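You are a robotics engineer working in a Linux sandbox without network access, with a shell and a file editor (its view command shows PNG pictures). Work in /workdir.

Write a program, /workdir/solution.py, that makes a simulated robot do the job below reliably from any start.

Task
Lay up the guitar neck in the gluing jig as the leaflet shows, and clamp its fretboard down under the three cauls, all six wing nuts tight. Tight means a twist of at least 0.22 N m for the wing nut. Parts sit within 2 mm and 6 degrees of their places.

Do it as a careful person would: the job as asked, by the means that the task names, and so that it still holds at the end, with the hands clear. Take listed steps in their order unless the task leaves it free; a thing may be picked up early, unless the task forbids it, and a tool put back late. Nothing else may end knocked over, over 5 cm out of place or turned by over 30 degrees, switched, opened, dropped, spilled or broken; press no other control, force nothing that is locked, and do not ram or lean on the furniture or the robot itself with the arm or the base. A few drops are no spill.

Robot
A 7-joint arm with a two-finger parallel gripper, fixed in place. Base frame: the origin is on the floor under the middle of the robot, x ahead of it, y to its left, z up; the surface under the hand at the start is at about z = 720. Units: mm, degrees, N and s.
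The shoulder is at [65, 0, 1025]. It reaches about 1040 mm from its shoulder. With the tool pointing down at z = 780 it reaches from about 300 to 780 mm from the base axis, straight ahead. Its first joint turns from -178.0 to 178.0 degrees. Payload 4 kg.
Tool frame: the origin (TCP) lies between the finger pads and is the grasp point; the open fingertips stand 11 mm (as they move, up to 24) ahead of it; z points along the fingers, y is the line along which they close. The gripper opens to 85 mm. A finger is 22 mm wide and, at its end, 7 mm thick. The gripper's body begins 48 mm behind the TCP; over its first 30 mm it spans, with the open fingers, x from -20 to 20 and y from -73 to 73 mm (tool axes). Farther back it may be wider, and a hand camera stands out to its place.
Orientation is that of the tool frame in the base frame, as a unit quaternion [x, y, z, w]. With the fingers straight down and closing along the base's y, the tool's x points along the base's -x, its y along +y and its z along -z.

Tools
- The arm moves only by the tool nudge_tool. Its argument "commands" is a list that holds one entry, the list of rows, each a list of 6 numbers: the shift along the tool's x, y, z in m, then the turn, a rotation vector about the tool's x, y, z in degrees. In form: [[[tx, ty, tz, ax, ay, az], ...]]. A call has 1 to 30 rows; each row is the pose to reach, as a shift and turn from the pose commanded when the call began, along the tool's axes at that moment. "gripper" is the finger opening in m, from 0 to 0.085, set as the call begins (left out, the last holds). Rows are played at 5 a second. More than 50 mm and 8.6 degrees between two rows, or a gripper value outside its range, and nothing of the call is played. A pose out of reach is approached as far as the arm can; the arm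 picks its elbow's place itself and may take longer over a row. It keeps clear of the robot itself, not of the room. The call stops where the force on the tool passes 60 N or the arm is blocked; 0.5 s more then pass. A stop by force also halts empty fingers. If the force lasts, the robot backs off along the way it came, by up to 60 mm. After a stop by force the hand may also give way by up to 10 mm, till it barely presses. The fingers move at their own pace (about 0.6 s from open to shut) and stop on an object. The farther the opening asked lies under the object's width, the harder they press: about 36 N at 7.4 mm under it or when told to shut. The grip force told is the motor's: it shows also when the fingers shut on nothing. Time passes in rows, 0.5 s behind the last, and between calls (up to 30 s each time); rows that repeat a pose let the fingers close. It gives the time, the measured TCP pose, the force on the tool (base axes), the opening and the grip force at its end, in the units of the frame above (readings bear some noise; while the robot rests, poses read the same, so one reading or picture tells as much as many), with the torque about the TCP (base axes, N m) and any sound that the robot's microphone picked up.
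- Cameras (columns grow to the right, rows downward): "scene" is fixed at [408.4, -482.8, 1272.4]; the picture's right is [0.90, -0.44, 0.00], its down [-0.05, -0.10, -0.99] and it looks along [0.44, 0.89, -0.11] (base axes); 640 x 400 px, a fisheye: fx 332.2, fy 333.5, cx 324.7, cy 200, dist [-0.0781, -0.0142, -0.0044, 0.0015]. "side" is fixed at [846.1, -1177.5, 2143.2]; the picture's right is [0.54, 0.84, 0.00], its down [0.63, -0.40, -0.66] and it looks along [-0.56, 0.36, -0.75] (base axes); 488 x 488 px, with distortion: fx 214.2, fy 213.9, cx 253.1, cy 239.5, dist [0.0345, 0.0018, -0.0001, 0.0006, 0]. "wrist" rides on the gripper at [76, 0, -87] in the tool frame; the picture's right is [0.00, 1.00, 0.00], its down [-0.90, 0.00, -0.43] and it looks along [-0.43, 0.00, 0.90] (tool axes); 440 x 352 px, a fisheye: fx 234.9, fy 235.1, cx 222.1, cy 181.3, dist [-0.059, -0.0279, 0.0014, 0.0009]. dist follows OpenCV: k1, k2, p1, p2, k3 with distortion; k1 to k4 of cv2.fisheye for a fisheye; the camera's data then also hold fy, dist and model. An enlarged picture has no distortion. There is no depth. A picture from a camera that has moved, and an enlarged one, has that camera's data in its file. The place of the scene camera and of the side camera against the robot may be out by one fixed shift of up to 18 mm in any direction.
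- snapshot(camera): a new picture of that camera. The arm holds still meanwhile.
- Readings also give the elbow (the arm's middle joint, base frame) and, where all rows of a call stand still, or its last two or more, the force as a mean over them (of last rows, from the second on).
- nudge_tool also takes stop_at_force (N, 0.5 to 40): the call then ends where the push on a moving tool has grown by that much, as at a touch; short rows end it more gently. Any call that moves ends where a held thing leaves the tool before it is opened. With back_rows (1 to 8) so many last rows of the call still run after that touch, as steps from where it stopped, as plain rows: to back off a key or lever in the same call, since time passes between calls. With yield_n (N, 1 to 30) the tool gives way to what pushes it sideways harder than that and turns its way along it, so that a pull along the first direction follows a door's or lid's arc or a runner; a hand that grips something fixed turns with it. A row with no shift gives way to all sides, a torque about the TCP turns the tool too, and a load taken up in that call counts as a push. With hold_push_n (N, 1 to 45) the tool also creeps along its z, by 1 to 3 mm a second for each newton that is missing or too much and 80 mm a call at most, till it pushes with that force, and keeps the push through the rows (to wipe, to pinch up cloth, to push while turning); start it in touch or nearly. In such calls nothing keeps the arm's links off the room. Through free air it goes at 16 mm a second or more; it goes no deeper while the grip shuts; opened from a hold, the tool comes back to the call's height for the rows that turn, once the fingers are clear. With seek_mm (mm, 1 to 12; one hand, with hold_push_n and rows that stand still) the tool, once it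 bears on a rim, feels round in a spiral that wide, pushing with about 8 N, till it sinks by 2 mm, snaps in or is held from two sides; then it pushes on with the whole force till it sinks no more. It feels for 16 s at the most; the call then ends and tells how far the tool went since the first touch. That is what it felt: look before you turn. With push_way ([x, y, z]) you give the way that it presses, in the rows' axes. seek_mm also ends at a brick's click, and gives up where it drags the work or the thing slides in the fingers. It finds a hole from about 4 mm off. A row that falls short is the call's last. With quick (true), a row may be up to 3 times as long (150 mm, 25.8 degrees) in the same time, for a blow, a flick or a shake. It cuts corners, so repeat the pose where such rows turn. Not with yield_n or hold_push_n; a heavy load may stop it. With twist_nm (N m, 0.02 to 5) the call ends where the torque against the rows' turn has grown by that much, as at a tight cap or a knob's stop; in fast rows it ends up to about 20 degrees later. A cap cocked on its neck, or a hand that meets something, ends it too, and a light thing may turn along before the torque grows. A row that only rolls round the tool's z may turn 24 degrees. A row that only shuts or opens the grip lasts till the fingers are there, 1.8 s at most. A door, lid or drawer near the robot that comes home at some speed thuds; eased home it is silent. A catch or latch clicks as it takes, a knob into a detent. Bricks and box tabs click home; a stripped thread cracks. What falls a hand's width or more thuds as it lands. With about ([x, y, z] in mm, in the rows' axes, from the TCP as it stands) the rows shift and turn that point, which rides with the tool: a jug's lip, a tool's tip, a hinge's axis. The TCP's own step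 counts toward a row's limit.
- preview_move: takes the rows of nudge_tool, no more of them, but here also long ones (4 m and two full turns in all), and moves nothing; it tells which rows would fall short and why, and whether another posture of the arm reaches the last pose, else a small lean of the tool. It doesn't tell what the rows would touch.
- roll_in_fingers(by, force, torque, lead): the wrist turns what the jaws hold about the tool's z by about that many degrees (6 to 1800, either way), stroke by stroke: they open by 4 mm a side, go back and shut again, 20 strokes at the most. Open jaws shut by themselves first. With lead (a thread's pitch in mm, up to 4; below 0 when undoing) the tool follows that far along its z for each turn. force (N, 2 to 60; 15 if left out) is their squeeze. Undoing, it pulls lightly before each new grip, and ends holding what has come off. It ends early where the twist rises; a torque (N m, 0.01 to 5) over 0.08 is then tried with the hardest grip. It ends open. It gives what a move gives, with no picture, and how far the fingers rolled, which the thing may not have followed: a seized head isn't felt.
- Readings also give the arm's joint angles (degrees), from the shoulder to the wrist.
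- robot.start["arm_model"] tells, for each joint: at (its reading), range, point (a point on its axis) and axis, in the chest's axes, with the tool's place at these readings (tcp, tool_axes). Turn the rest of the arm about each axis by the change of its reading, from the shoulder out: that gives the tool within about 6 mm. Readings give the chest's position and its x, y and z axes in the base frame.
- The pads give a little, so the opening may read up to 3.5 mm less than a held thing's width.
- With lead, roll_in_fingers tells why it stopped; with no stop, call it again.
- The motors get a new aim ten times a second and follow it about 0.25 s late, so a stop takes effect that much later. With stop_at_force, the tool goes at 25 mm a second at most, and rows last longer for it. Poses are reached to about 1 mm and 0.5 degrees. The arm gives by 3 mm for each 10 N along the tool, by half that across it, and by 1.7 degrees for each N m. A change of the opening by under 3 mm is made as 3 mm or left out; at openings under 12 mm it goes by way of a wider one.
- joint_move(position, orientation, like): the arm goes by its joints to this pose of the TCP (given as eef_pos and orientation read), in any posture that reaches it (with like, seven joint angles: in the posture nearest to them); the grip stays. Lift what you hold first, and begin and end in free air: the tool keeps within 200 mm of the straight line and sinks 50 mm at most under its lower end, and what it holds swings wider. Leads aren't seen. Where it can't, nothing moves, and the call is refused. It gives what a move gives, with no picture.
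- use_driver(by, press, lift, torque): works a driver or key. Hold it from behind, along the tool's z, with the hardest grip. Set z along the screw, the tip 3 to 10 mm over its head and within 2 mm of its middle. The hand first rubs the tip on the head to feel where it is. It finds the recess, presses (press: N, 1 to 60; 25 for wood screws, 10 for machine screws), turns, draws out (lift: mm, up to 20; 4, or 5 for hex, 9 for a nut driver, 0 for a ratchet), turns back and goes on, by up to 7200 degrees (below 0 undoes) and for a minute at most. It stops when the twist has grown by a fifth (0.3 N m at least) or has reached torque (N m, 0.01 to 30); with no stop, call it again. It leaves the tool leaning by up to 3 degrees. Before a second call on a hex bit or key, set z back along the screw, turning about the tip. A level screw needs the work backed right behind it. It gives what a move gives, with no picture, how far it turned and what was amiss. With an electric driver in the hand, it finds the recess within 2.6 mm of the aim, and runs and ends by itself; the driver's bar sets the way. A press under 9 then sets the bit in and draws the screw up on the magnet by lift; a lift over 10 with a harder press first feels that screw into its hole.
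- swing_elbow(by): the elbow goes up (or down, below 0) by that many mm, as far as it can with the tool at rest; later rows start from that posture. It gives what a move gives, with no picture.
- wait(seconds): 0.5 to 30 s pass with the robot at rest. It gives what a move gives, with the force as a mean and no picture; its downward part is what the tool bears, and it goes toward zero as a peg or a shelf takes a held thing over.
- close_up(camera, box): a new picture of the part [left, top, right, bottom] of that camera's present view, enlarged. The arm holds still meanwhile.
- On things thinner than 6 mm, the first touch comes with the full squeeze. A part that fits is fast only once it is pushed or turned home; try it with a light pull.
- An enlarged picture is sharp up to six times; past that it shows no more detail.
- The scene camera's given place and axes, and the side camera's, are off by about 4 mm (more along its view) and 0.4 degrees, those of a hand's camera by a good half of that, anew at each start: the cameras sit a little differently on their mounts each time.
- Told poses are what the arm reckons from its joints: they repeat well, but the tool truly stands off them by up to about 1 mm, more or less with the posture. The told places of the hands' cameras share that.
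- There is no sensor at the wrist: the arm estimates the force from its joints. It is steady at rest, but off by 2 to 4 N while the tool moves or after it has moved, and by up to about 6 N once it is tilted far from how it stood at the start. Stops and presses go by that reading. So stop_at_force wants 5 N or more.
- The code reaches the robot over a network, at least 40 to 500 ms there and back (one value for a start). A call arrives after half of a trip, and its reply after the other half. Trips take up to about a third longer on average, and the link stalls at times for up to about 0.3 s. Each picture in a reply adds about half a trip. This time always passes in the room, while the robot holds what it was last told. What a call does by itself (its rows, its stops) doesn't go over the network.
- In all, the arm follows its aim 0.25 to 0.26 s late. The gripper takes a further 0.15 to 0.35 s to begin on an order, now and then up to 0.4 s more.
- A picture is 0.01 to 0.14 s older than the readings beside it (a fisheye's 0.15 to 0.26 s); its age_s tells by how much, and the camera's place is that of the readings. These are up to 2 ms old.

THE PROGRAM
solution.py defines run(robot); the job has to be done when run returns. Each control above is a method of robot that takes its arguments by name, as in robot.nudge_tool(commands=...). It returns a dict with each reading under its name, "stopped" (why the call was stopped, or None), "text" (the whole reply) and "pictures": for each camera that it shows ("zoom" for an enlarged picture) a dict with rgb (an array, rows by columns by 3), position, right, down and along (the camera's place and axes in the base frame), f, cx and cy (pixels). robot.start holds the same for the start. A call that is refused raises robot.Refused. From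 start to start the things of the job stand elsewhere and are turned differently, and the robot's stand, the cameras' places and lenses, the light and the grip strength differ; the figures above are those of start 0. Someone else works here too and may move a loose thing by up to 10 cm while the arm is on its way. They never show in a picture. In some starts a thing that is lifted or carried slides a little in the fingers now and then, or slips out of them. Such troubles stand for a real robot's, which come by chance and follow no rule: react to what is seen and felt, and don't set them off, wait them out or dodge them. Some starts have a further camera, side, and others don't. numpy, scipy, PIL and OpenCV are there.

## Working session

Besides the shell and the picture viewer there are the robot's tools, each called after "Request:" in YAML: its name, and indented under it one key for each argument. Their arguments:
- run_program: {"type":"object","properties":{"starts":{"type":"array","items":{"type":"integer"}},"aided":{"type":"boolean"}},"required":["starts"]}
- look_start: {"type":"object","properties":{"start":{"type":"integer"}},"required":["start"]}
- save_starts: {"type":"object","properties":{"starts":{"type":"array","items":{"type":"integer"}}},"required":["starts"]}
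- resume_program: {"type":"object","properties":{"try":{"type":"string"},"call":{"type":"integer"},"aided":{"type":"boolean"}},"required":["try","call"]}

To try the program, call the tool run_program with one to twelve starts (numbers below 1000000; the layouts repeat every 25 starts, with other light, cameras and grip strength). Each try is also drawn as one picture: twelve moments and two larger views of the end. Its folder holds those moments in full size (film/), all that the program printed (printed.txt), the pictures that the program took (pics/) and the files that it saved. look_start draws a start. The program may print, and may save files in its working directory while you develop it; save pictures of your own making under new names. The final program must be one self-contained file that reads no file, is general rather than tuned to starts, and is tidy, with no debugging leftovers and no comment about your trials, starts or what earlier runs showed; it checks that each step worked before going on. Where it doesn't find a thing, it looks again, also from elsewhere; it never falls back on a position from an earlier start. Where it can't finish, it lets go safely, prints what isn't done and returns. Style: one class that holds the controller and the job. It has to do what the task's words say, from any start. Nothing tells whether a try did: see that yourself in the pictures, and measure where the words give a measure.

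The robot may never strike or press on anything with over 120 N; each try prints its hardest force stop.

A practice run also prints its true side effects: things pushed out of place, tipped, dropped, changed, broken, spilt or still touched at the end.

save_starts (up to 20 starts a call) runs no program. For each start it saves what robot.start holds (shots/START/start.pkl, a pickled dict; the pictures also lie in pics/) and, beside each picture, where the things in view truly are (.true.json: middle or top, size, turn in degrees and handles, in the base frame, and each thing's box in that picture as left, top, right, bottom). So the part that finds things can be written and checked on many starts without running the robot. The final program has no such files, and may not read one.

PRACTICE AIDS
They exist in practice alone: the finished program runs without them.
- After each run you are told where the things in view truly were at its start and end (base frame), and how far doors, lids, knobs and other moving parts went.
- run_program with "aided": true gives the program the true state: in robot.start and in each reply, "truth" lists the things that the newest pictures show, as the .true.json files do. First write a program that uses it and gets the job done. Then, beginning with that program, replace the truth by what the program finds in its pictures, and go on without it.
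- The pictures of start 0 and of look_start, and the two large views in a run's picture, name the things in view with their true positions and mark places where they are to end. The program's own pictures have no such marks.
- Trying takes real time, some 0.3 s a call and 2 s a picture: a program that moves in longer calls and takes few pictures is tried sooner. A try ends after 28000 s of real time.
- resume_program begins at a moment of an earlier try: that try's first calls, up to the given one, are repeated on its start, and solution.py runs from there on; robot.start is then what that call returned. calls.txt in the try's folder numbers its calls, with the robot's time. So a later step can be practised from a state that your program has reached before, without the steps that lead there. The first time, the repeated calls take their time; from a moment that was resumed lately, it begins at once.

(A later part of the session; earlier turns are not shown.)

Request:
run_program:
  starts: [150,152,154,156,158,162,163,164,166,168]
  aided: true

```text
start 150: the program ran to its end; ended at 870 s after 399 calls; force stops 1, the hardest at 60 N; side effects: none; picture: runs/072_start150/film.png
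truly, at the start (base frame, mm): truss rod middle [316.0, 358.0, 733.0], turned -45.0 degrees; carbon strip middle [340.0, 382.0, 733.0], turned -45.0 degrees; carbon strip middle [364.0, 407.0, 733.0], turned -45.0 degrees; slotted fretboard middle [277.0, 319.0, 731.0], turned -45.0 degrees; bone nut middle [574.0, 91.0, 726.0], turned -114.0 degrees; cork-faced caul middle [554.0, 14.0, 729.0], turned 42.0 degrees; cork-faced caul middle [536.0, 155.0, 729.0], turned -26.0 degrees; cork-faced caul middle [668.0, 133.0, 729.0], turned 85.0 degrees; wing nut middle [216.0, 589.0, 727.0], turned -43.0 degrees; wing nut middle [186.0, 574.0, 727.0], turned -74.0 degrees; wing nut middle [9.0, 744.0, 727.0], turned -24.0 degrees; wing nut middle [48.0, 678.0, 727.0], turned -17.0 degrees; wing nut middle [-15.0, 605.0, 727.0], turned -32.0 degrees; wing nut middle [137.0, 751.0, 727.0], turned 84.0 degrees
truly, at the end (base frame, mm): truss rod middle [483.0, 424.0, 755.0], turned -45.0 degrees; carbon strip middle [483.0, 404.0, 755.0], turned -45.0 degrees; carbon strip middle [503.0, 424.0, 755.0], turned 135.0 degrees; slotted fretboard middle [490.0, 416.0, 763.0], turned -45.0 degrees; bone nut middle [574.0, 91.0, 726.0], turned -114.0 degrees; cork-faced caul middle [554.0, 14.0, 729.0], turned 42.0 degrees; cork-faced caul middle [536.0, 155.0, 729.0], turned -26.0 degrees; cork-faced caul middle [668.0, 133.0, 729.0], turned 85.0 degrees; wing nut middle [216.0, 589.0, 727.0], turned -43.0 degrees; wing nut middle [186.0, 574.0, 727.0], turned -74.0 degrees; wing nut middle [9.0, 744.0, 727.0], turned -24.0 degrees; wing nut middle [48.0, 678.0, 727.0], turned -17.0 degrees; wing nut middle [-15.0, 605.0, 727.0], turned -32.0 degrees; wing nut middle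 [137.0, 751.0, 727.0], turned 84.0 degrees; leaflet middle [576.0, 630.0, 853.0], turned -41.0 degrees
[59] let truss rod go at [  1.  -0. 102.].
[84] the truss rod does not sit in its place.
[150] let carbon strip go at [ -8.  -4. 101.].
[200] the fingers did not shut on the carbon strip.
[313] let carbon strip go at [  4. -14. 102.].
[369] let fretboard go at [ 8.  1. 75.].
[399] DONE
[('tru', [-3, -1, 35], 0), ('car', [11, -15, 35], 0), ('car', [11, 13, 35], 0), ('slo', [7, -1, 43], 0)]

start 152: the program ran to its end; ended at 642 s after 295 calls; force stops 0; side effects: none; picture: runs/072_start152/film.png
truly, at the start (base frame, mm): truss rod middle [281.0, 394.0, 733.0], turned -45.0 degrees; carbon strip middle [305.0, 418.0, 733.0], turned -45.0 degrees; carbon strip middle [329.0, 442.0, 733.0], turned -45.0 degrees; slotted fretboard middle [241.0, 354.0, 731.0], turned -45.0 degrees; bone nut middle [542.0, 137.0, 726.0], turned 142.0 degrees; cork-faced caul middle [466.0, 209.0, 729.0], turned 128.0 degrees; cork-faced caul middle [494.0, 166.0, 729.0], turned -50.0 degrees; cork-faced caul middle [735.0, 274.0, 729.0], turned -99.0 degrees; wing nut middle [-79.0, 738.0, 727.0], turned 168.0 degrees; wing nut middle [155.0, 609.0, 727.0], turned 28.0 degrees; wing nut middle [129.0, 668.0, 727.0], turned 2.0 degrees; wing nut middle [98.0, 588.0, 727.0], turned 153.0 degrees; wing nut middle [-14.0, 702.0, 727.0], turned -148.0 degrees; wing nut middle [89.0, 763.0, 727.0], turned -99.0 degrees; leaflet middle [565.0, 616.0, 853.0], turned -46.0 degrees
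truly, at the end (base frame, mm): truss rod middle [447.0, 459.0, 755.0], turned -45.0 degrees; carbon strip middle [448.0, 440.0, 755.0], turned -45.0 degrees; carbon strip middle [466.0, 459.0, 755.0], turned -45.0 degrees; slotted fretboard middle [456.0, 451.0, 763.0], turned -45.0 degrees; bone nut middle [542.0, 137.0, 726.0], turned 142.0 degrees; cork-faced caul middle [466.0, 209.0, 729.0], turned 128.0 degrees; cork-faced caul middle [494.0, 166.0, 729.0], turned -50.0 degrees; cork-faced caul middle [735.0, 274.0, 729.0], turned -99.0 degrees; wing nut middle [-79.0, 738.0, 727.0], turned 168.0 degrees; wing nut middle [155.0, 609.0, 727.0], turned 28.0 degrees; wing nut middle [129.0, 668.0, 727.0], turned 2.0 degrees; wing nut middle [98.0, 588.0, 727.0], turned 153.0 degrees; wing nut middle [-14.0, 702.0, 727.0], turned -148.0 degrees; wing nut middle [89.0, 763.0, 727.0], turned -99.0 degrees; leaflet middle [565.0, 616.0, 853.0], turned -46.0 degrees
[61] let truss rod go at [  0.  -0. 102.].
[86] the truss rod does not sit in its place.
[148] let carbon strip go at [ -8.  -5. 101.].
[210] let carbon strip go at [  5. -14. 102.].
[266] let fretboard go at [ 8.  1. 75.].
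[295] DONE
[('tru', [-3, 1, 36], 0), ('car', [11, -12, 36], 0), ('car', [10, 14, 36], 0), ('slo', [9, 2, 44], 0)]

start 154: the program ran to its end; ended at 682 s after 333 calls; force stops 0; side effects: none; picture: runs/072_start154/film.png
truly, at the start (base frame, mm): truss rod middle [427.0, 80.0, 733.0], turned -90.0 degrees; carbon strip middle [461.0, 80.0, 733.0], turned -90.0 degrees; carbon strip middle [495.0, 80.0, 733.0], turned -90.0 degrees; slotted fretboard middle [371.0, 80.0, 731.0], turned -90.0 degrees; bone nut middle [304.0, -70.0, 726.0], turned -174.0 degrees; cork-faced caul middle [444.0, -190.0, 729.0], turned -100.0 degrees; cork-faced caul middle [672.0, -303.0, 729.0], turned 113.0 degrees; cork-faced caul middle [477.0, -332.0, 729.0], turned 143.0 degrees; wing nut middle [357.0, 472.0, 727.0], turned -168.0 degrees; wing nut middle [570.0, 468.0, 727.0], turned -109.0 degrees; wing nut middle [313.0, 280.0, 727.0], turned -79.0 degrees; wing nut middle [494.0, 415.0, 727.0], turned -99.0 degrees; wing nut middle [388.0, 526.0, 727.0], turned 156.0 degrees; wing nut middle [462.0, 526.0, 727.0], turned -104.0 degrees
truly, at the end (base frame, mm): truss rod middle [591.0, 9.0, 755.0], turned -90.0 degrees; carbon strip middle [577.0, -6.0, 755.0], turned -90.0 degrees; carbon strip middle [605.0, -4.0, 755.0], turned -90.0 degrees; slotted fretboard middle [591.0, -3.0, 763.0], turned -90.0 degrees; bone nut middle [304.0, -70.0, 726.0], turned -174.0 degrees; cork-faced caul middle [444.0, -190.0, 729.0], turned -100.0 degrees; cork-faced caul middle [672.0, -303.0, 729.0], turned 113.0 degrees; cork-faced caul middle [477.0, -332.0, 729.0], turned 143.0 degrees; wing nut middle [357.0, 472.0, 727.0], turned -168.0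 degrees; wing nut middle [570.0, 468.0, 727.0], turned -109.0 degrees; wing nut middle [313.0, 280.0, 727.0], turned -79.0 degrees; wing nut middle [494.0, 415.0, 727.0], turned -99.0 degrees; wing nut middle [388.0, 526.0, 727.0], turned 156.0 degrees; wing nut middle [462.0, 526.0, 727.0], turned -104.0 degrees; leaflet middle [812.0, 82.0, 853.0], turned -101.0 degrees
[59] let truss rod go at [  0.  -1. 101.].
[113] let carbon strip go at [ -8.  -4. 100.].
[176] let carbon strip go at [  4. -14. 102.].
[232] let fretboard go at [ 8. -0. 75.].
[254] the fretboard does not sit in its place.
[285] the fingers did not shut on the fretboard.
[333] DONE
[('tru', [-3, 0, 35], 0), ('car', [12, -14, 35], 0), ('car', [10, 14, 35], 0), ('slo', [9, 0, 43], 0)]

start 156: the program ran to its end; ended at 784 s after 351 calls; force stops 0; side effects: none; picture: runs/072_start156/film.png
truly, at the start (base frame, mm): truss rod middle [316.0, 358.0, 733.0], turned -45.0 degrees; carbon strip middle [340.0, 382.0, 733.0], turned -45.0 degrees; carbon strip middle [364.0, 407.0, 733.0], turned -45.0 degrees; slotted fretboard middle [277.0, 319.0, 731.0], turned -45.0 degrees; bone nut middle [594.0, -15.0, 726.0], turned -17.0 degrees; cork-faced caul middle [505.0, 61.0, 729.0], turned -179.0 degrees; cork-faced caul middle [587.0, 150.0, 729.0], turned -46.0 degrees; cork-faced caul middle [711.0, 146.0, 729.0], turned -96.0 degrees; wing nut middle [-42.0, 588.0, 727.0], turned 118.0 degrees; wing nut middle [130.0, 568.0, 729.0], turned -92.0 degrees; wing nut middle [147.0, 774.0, 727.0], turned 109.0 degrees; wing nut middle [-5.0, 615.0, 727.0], turned 122.0 degrees; wing nut middle [89.0, 600.0, 728.0], turned 21.0 degrees; wing nut middle [47.0, 709.0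, 727.0], turned 27.0 degrees
truly, at the end (base frame, mm): truss rod middle [483.0, 423.0, 755.0], turned -45.0 degrees; carbon strip middle [482.0, 405.0, 755.0], turned -45.0 degrees; carbon strip middle [503.0, 424.0, 755.0], turned -45.0 degrees; slotted fretboard middle [491.0, 416.0, 763.0], turned -45.0 degrees; bone nut middle [594.0, -15.0, 726.0], turned -17.0 degrees; cork-faced caul middle [505.0, 61.0, 729.0], turned -179.0 degrees; cork-faced caul middle [587.0, 150.0, 729.0], turned -46.0 degrees; cork-faced caul middle [711.0, 146.0, 729.0], turned -96.0 degrees; wing nut middle [-42.0, 588.0, 727.0], turned 118.0 degrees; wing nut middle [130.0, 568.0, 729.0], turned -92.0 degrees; wing nut middle [147.0, 774.0, 727.0], turned 109.0 degrees; wing nut middle [-5.0, 615.0, 727.0], turned 122.0 degrees; wing nut middle [89.0, 600.0, 728.0], turned 21.0 degrees; wing nut middle [47.0, 709.0, 727.0], turned 27.0 degrees; leaflet middle [608.0, 599.0, 853.0], turned -50.0 degrees
[59] let truss rod go at [  0.  -0. 101.].
[114] let carbon strip go at [ -9.  -4. 101.].
[189] let carbon strip go at [  4. -14. 102.].
[253] let fretboard go at [ 8.  0. 75.].
[274] the fretboard does not sit in its place.
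[304] the fingers did not shut on the fretboard.
[351] DONE
[('tru', [-2, 0, 35], 0), ('car', [10, -14, 35], 0), ('car', [11, 15, 35], 0), ('slo', [8, 0, 43], 0)]

start 158: the program ran to its end; ended at 659 s after 304 calls; force stops 0; side effects: none; picture: runs/072_start158/film.png
truly, at the start (base frame, mm): truss rod middle [477.0, 130.0, 733.0], turned -90.0 degrees; carbon strip middle [511.0, 130.0, 733.0], turned -90.0 degrees; carbon strip middle [545.0, 130.0, 733.0], turned -90.0 degrees; slotted fretboard middle [421.0, 130.0, 731.0], turned -90.0 degrees; bone nut middle [572.0, 78.0, 726.0], turned 167.0 degrees; cork-faced caul middle [500.0, -170.0, 729.0], turned 77.0 degrees; cork-faced caul middle [426.0, -280.0, 729.0], turned -169.0 degrees; cork-faced caul middle [568.0, -270.0, 729.0], turned 78.0 degrees; wing nut middle [527.0, 357.0, 727.0], turned 47.0 degrees; wing nut middle [398.0, 443.0, 727.0], turned 93.0 degrees; wing nut middle [574.0, 593.0, 727.0], turned -78.0 degrees; wing nut middle [516.0, 562.0, 727.0], turned -17.0 degrees; wing nut middle [353.0, 374.0, 727.0], turned 93.0 degrees; wing nut middle [590.0, 496.0, 727.0], turned -132.0 degrees; leaflet middle [859.0, 159.0, 853.0], turned -99.0 degrees
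truly, at the end (base frame, mm): truss rod middle [641.0, 58.0, 755.0], turned -90.0 degrees; carbon strip middle [627.0, 44.0, 755.0], turned -90.0 degrees; carbon strip middle [655.0, 45.0, 755.0], turned -90.0 degrees; slotted fretboard middle [641.0, 47.0, 763.0], turned -90.0 degrees; bone nut middle [572.0, 78.0, 726.0], turned 167.0 degrees; cork-faced caul middle [500.0, -170.0, 729.0], turned 77.0 degrees; cork-faced caul middle [426.0, -280.0, 729.0], turned -169.0 degrees; cork-faced caul middle [568.0, -270.0, 729.0], turned 78.0 degrees; wing nut middle [527.0, 357.0, 727.0], turned 47.0 degrees; wing nut middle [398.0, 443.0, 727.0], turned 93.0 degrees; wing nut middle [574.0, 593.0, 727.0], turned -78.0 degrees; wing nut middle [516.0, 562.0, 727.0], turned -17.0 degrees; wing nut middle [353.0, 374.0, 727.0], turned 93.0 degrees; wing nut middle [590.0, 496.0, 727.0], turned -132.0 degrees; leaflet middle [859.0, 159.0, 853.0], turned -99.0 degrees
[60] let truss rod go at [  1.  -0. 103.].
[114] let carbon strip go at [ -8.  -4. 101.].
[177] let carbon strip go at [  4. -14. 103.].
[233] let fretboard go at [ 8. -0. 75.].
[257] the fretboard does not sit in its place.
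[304] DONE
[('tru', [-4, 0, 36], 0), ('car', [10, -14, 36], 0), ('car', [9, 14, 36], 0), ('slo', [7, 0, 44], 0)]

start 162: the program ran to its end; ended at 635 s after 267 calls; force stops 0; side effects: none; picture: runs/072_start162/film.png
truly, at the start (base frame, mm): truss rod middle [477.0, 180.0, 733.0], turned -90.0 degrees; carbon strip middle [511.0, 180.0, 733.0], turned -90.0 degrees; carbon strip middle [545.0, 180.0, 733.0], turned -90.0 degrees; slotted fretboard middle [421.0, 180.0, 731.0], turned -90.0 degrees; bone nut middle [541.0, -44.0, 726.0], turned 130.0 degrees; cork-faced caul middle [495.0, -97.0, 729.0], turned -82.0 degrees; cork-faced caul middle [527.0, -217.0, 729.0], turned -83.0 degrees; cork-faced caul middle [562.0, -279.0, 729.0], turned -97.0 degrees; wing nut middle [389.0, 577.0, 727.0], turned -108.0 degrees; wing nut middle [583.0, 587.0, 727.0], turned 150.0 degrees; wing nut middle [389.0, 654.0, 727.0], turned -12.0 degrees; wing nut middle [441.0, 475.0, 728.0], turned 43.0 degrees; wing nut middle [473.0, 593.0, 727.0], turned 6.0 degrees; wing nut middle [498.0, 511.0, 729.0], turned 19.0 degrees
truly, at the end (base frame, mm): truss rod middle [641.0, 108.0, 755.0], turned -90.0 degrees; carbon strip middle [627.0, 94.0, 755.0], turned -90.0 degrees; carbon strip middle [655.0, 96.0, 755.0], turned -90.0 degrees; slotted fretboard middle [641.0, 97.0, 763.0], turned -90.0 degrees; bone nut middle [541.0, -44.0, 726.0], turned 130.0 degrees; cork-faced caul middle [495.0, -97.0, 729.0], turned -82.0 degrees; cork-faced caul middle [527.0, -217.0, 729.0], turned -83.0 degrees; cork-faced caul middle [562.0, -279.0, 729.0], turned -97.0 degrees; wing nut middle [389.0, 577.0, 727.0], turned -108.0 degrees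; wing nut middle [583.0, 587.0, 727.0], turned 150.0 degrees; wing nut middle [389.0, 654.0, 727.0], turned -12.0 degrees; wing nut middle [441.0, 475.0, 728.0], turned 43.0 degrees; wing nut middle [473.0, 593.0, 727.0], turned 6.0 degrees; wing nut middle [498.0, 511.0, 729.0], turned 19.0 degrees; leaflet middle [863.0, 178.0, 853.0], turned -82.0 degrees
[62] let truss rod go at [  1.   1. 103.].
[117] let carbon strip go at [ -9.  -4. 101.].
[182] let carbon strip go at [  5. -14. 103.].
[238] let fretboard go at [ 8.  0. 75.].
[267] DONE
[('tru', [-3, 1, 36], 0), ('car', [11, -13, 36], 0), ('car', [9, 15, 36], 0), ('slo', [8, 1, 44], 0)]

start 163: the program ran to its end; ended at 362 s after 149 calls; force stops 0; side effects: none; picture: runs/072_start163/film.png
truly, at the start (base frame, mm): truss rod middle [477.0, 80.0, 733.0], turned -90.0 degrees; carbon strip middle [511.0, 80.0, 733.0], turned -90.0 degrees; carbon strip middle [550.0, 126.0, 730.0], turned -87.0 degrees; slotted fretboard middle [421.0, 80.0, 731.0], turned -90.0 degrees; bone nut middle [535.0, -131.0, 726.0], turned 82.0 degrees; cork-faced caul middle [601.0, -323.0, 729.0], turned -162.0 degrees; cork-faced caul middle [443.0, -208.0, 729.0], turned 69.0 degrees; cork-faced caul middle [515.0, -348.0, 729.0], turned 32.0 degrees; wing nut middle [647.0, 471.0, 727.0], turned 88.0 degrees; wing nut middle [379.0, 496.0, 727.0], turned -107.0 degrees; wing nut middle [527.0, 493.0, 727.0], turned 167.0 degrees; wing nut middle [358.0, 119.0, 727.0], turned -66.0 degrees; wing nut middle [488.0, 405.0, 728.0], turned 172.0 degrees; wing nut middle [453.0, 512.0, 727.0], turned 62.0 degrees; leaflet middle [847.0, 1.0, 853.0], turned -89.0 degrees
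truly, at the end (base frame, mm): truss rod middle [649.0, 14.0, 765.0], turned -89.0 degrees; carbon strip middle [511.0, 80.0, 733.0], turned -90.0 degrees; carbon strip middle [550.0, 126.0, 730.0], turned -87.0 degrees; slotted fretboard middle [421.0, 80.0, 731.0], turned -90.0 degrees; bone nut middle [535.0, -131.0, 726.0], turned 82.0 degrees; cork-faced caul middle [601.0, -323.0, 729.0], turned -162.0 degrees; cork-faced caul middle [443.0, -208.0, 729.0], turned 69.0 degrees; cork-faced caul middle [515.0, -348.0, 729.0], turned 32.0 degrees; wing nut middle [647.0, 471.0, 727.0], turned 88.0 degrees; wing nut middle [379.0, 496.0, 727.0], turned -107.0 degrees; wing nut middle [527.0, 493.0, 727.0], turned 167.0 degrees; wing nut middle [358.0, 119.0, 727.0], turned -66.0 degrees; wing nut middle [488.0, 405.0, 728.0], turned 172.0 degrees; wing nut middle [453.0, 512.0, 727.0], turned 62.0 degrees; leaflet middle [847.0, 1.0, 853.0], turned -89.0 degrees
[58] let truss rod go at [  1.  -0. 102.].
[83] the truss rod does not sit in its place.
[113] the fingers did not shut on the truss rod.
[144] the fingers did not shut on the truss rod.
[149] FAILED
[('tru', [-8, 9, 45], 0), ('car', [-75, -129, 13], 0), ('car', [-120, -90, 10], 2), ('slo', [-75, -219, 11], 0)]

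start 164: the program ran to its end; ended at 690 s after 337 calls; force stops 0; side effects: none; picture: runs/072_start164/film.png
truly, at the start (base frame, mm): truss rod middle [577.0, 80.0, 733.0], turned -90.0 degrees; carbon strip middle [611.0, 80.0, 733.0], turned -90.0 degrees; carbon strip middle [645.0, 80.0, 733.0], turned -90.0 degrees; slotted fretboard middle [521.0, 80.0, 731.0], turned -90.0 degrees; bone nut middle [466.0, -135.0, 726.0], turned -170.0 degrees; cork-faced caul middle [582.0, -185.0, 729.0], turned -96.0 degrees; cork-faced caul middle [575.0, -259.0, 729.0], turned -116.0 degrees; cork-faced caul middle [661.0, -342.0, 729.0], turned 77.0 degrees; wing nut middle [480.0, 350.0, 727.0], turned 74.0 degrees; wing nut middle [577.0, 433.0, 728.0], turned 153.0 degrees; wing nut middle [641.0, 559.0, 727.0], turned -108.0 degrees; wing nut middle [510.0, 497.0, 727.0], turned -176.0 degrees; wing nut middle [649.0, 314.0, 727.0], turned 12.0 degrees; wing nut middle [726.0, 461.0, 727.0], turned -65.0 degrees
truly, at the end (base frame, mm): truss rod middle [741.0, 7.0, 755.0], turned -90.0 degrees; carbon strip middle [727.0, -5.0, 755.0], turned -90.0 degrees; carbon strip middle [755.0, -4.0, 755.0], turned -90.0 degrees; slotted fretboard middle [741.0, -3.0, 763.0], turned -90.0 degrees; bone nut middle [466.0, -135.0, 726.0], turned -170.0 degrees; cork-faced caul middle [582.0, -185.0, 729.0], turned -96.0 degrees; cork-faced caul middle [575.0, -259.0, 729.0], turned -116.0 degrees; cork-faced caul middle [661.0, -342.0, 729.0], turned 77.0 degrees; wing nut middle [480.0, 350.0, 727.0], turned 74.0 degrees; wing nut middle [577.0, 433.0, 728.0], turned 153.0 degrees; wing nut middle [641.0, 559.0, 727.0], turned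 -108.0 degrees; wing nut middle [510.0, 497.0, 727.0], turned -176.0 degrees; wing nut middle [649.0, 314.0, 727.0], turned 12.0 degrees; wing nut middle [726.0, 461.0, 727.0], turned -65.0 degrees; leaflet middle [936.0, 41.0, 853.0], turned -91.0 degrees
[61] let truss rod go at [  1.  -0. 103.].
[115] let carbon strip go at [ -9.  -4. 101.].
[202] let carbon strip go at [  4. -15. 102.].
[265] let fretboard go at [ 8.  0. 75.].
[289] the fretboard does not sit in its place.
[337] DONE
[('tru', [-1, 0, 35], 0), ('car', [11, -14, 35], 0), ('car', [10, 14, 35], 0), ('slo', [9, 0, 43], 0)]

start 166: the program ran to its end; ended at 583 s after 260 calls; force stops 0; side effects: none; picture: runs/072_start166/film.png
truly, at the start (base frame, mm): truss rod middle [422.0, 323.0, 733.0], turned -45.0 degrees; carbon strip middle [446.0, 347.0, 733.0], turned -45.0 degrees; carbon strip middle [470.0, 371.0, 733.0], turned -45.0 degrees; slotted fretboard middle [383.0, 283.0, 731.0], turned -45.0 degrees; bone nut middle [576.0, 305.0, 726.0], turned 43.0 degrees; cork-faced caul middle [645.0, 133.0, 729.0], turned -45.0 degrees; cork-faced caul middle [700.0, 64.0, 729.0], turned 145.0 degrees; cork-faced caul middle [770.0, 22.0, 729.0], turned 161.0 degrees; wing nut middle [272.0, 695.0, 727.0], turned -131.0 degrees; wing nut middle [141.0, 706.0, 727.0], turned 138.0 degrees; wing nut middle [297.0, 542.0, 727.0], turned -43.0 degrees; wing nut middle [213.0, 650.0, 727.0], turned 134.0 degrees; wing nut middle [178.0, 564.0, 728.0], turned -39.0 degrees; wing nut middle [132.0, 650.0, 727.0], turned -139.0 degrees
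truly, at the end (base frame, mm): truss rod middle [588.0, 389.0, 755.0], turned -45.0 degrees; carbon strip middle [589.0, 369.0, 755.0], turned -45.0 degrees; carbon strip middle [607.0, 389.0, 755.0], turned -45.0 degrees; slotted fretboard middle [597.0, 381.0, 763.0], turned -45.0 degrees; bone nut middle [576.0, 305.0, 726.0], turned 43.0 degrees; cork-faced caul middle [645.0, 133.0, 729.0], turned -45.0 degrees; cork-faced caul middle [700.0, 64.0, 729.0], turned 145.0 degrees; cork-faced caul middle [770.0, 22.0, 729.0], turned 161.0 degrees; wing nut middle [272.0, 695.0, 727.0], turned -131.0 degrees; wing nut middle [141.0, 706.0, 727.0], turned 138.0 degrees; wing nut middle [297.0, 542.0, 727.0], turned -43.0 degrees; wing nut middle [213.0, 650.0, 727.0], turned 134.0 degrees; wing nut middle [178.0, 564.0, 728.0], turned -39.0 degrees; wing nut middle [132.0, 650.0, 727.0], turned -139.0 degrees; leaflet middle [708.0, 572.0, 853.0], turned -50.0 degrees
[59] let truss rod go at [ -0.   0. 104.].
[113] let carbon strip go at [ -8.  -4. 101.].
[175] let carbon strip go at [  5. -14. 102.].
[231] let fretboard go at [ 8.  0. 75.].
[260] DONE
[('tru', [-5, 0, 35], 0), ('car', [10, -14, 35], 0), ('car', [8, 13, 35], 0), ('slo', [7, 1, 43], 0)]

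start 168: the program ran to its end; ended at 568 s after 266 calls; force stops 0; side effects: none; picture: runs/072_start168/film.png
truly, at the start (base frame, mm): truss rod middle [427.0, 80.0, 733.0], turned -90.0 degrees; carbon strip middle [461.0, 80.0, 733.0], turned -90.0 degrees; carbon strip middle [495.0, 80.0, 733.0], turned -90.0 degrees; slotted fretboard middle [371.0, 80.0, 731.0], turned -90.0 degrees; bone nut middle [309.0, -155.0, 726.0], turned -177.0 degrees; cork-faced caul middle [619.0, -330.0, 729.0], turned -122.0 degrees; cork-faced caul middle [412.0, -269.0, 729.0], turned -70.0 degrees; cork-faced caul middle [451.0, -347.0, 729.0], turned 79.0 degrees; wing nut middle [307.0, 225.0, 727.0], turned -61.0 degrees; wing nut middle [330.0, 370.0, 727.0], turned 71.0 degrees; wing nut middle [465.0, 452.0, 727.0], turned 109.0 degrees; wing nut middle [402.0, 523.0, 727.0], turned 73.0 degrees; wing nut middle [532.0, 521.0, 727.0], turned 34.0 degrees; wing nut middle [540.0, 452.0, 727.0], turned 148.0 degrees
truly, at the end (base frame, mm): truss rod middle [591.0, 9.0, 755.0], turned -90.0 degrees; carbon strip middle [577.0, -6.0, 755.0], turned -90.0 degrees; carbon strip middle [605.0, -5.0, 755.0], turned -90.0 degrees; slotted fretboard middle [591.0, -3.0, 763.0], turned -90.0 degrees; bone nut middle [309.0, -155.0, 726.0], turned -177.0 degrees; cork-faced caul middle [619.0, -330.0, 729.0], turned -122.0 degrees; cork-faced caul middle [412.0, -269.0, 729.0], turned -70.0 degrees; cork-faced caul middle [451.0, -347.0, 729.0], turned 79.0 degrees; wing nut middle [307.0, 225.0, 727.0], turned -61.0 degrees; wing nut middle [330.0, 370.0, 727.0], turned 71.0 degrees; wing nut middle [465.0, 452.0, 727.0], turned 109.0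 degrees; wing nut middle [402.0, 523.0, 727.0], turned 73.0 degrees; wing nut middle [532.0, 521.0, 727.0], turned 34.0 degrees; wing nut middle [540.0, 452.0, 727.0], turned 148.0 degrees; leaflet middle [796.0, 99.0, 853.0], turned -86.0 degrees
[60] let truss rod go at [  0.   0. 102.].
[114] let carbon strip go at [ -8.  -4. 101.].
[180] let carbon strip go at [  5. -15. 103.].
[236] let fretboard go at [ 7.  0. 75.].
[266] DONE
[('tru', [-4, 0, 36], 0), ('car', [11, -14, 36], 0), ('car', [10, 14, 36], 0), ('slo', [8, 0, 44], 0)]
```

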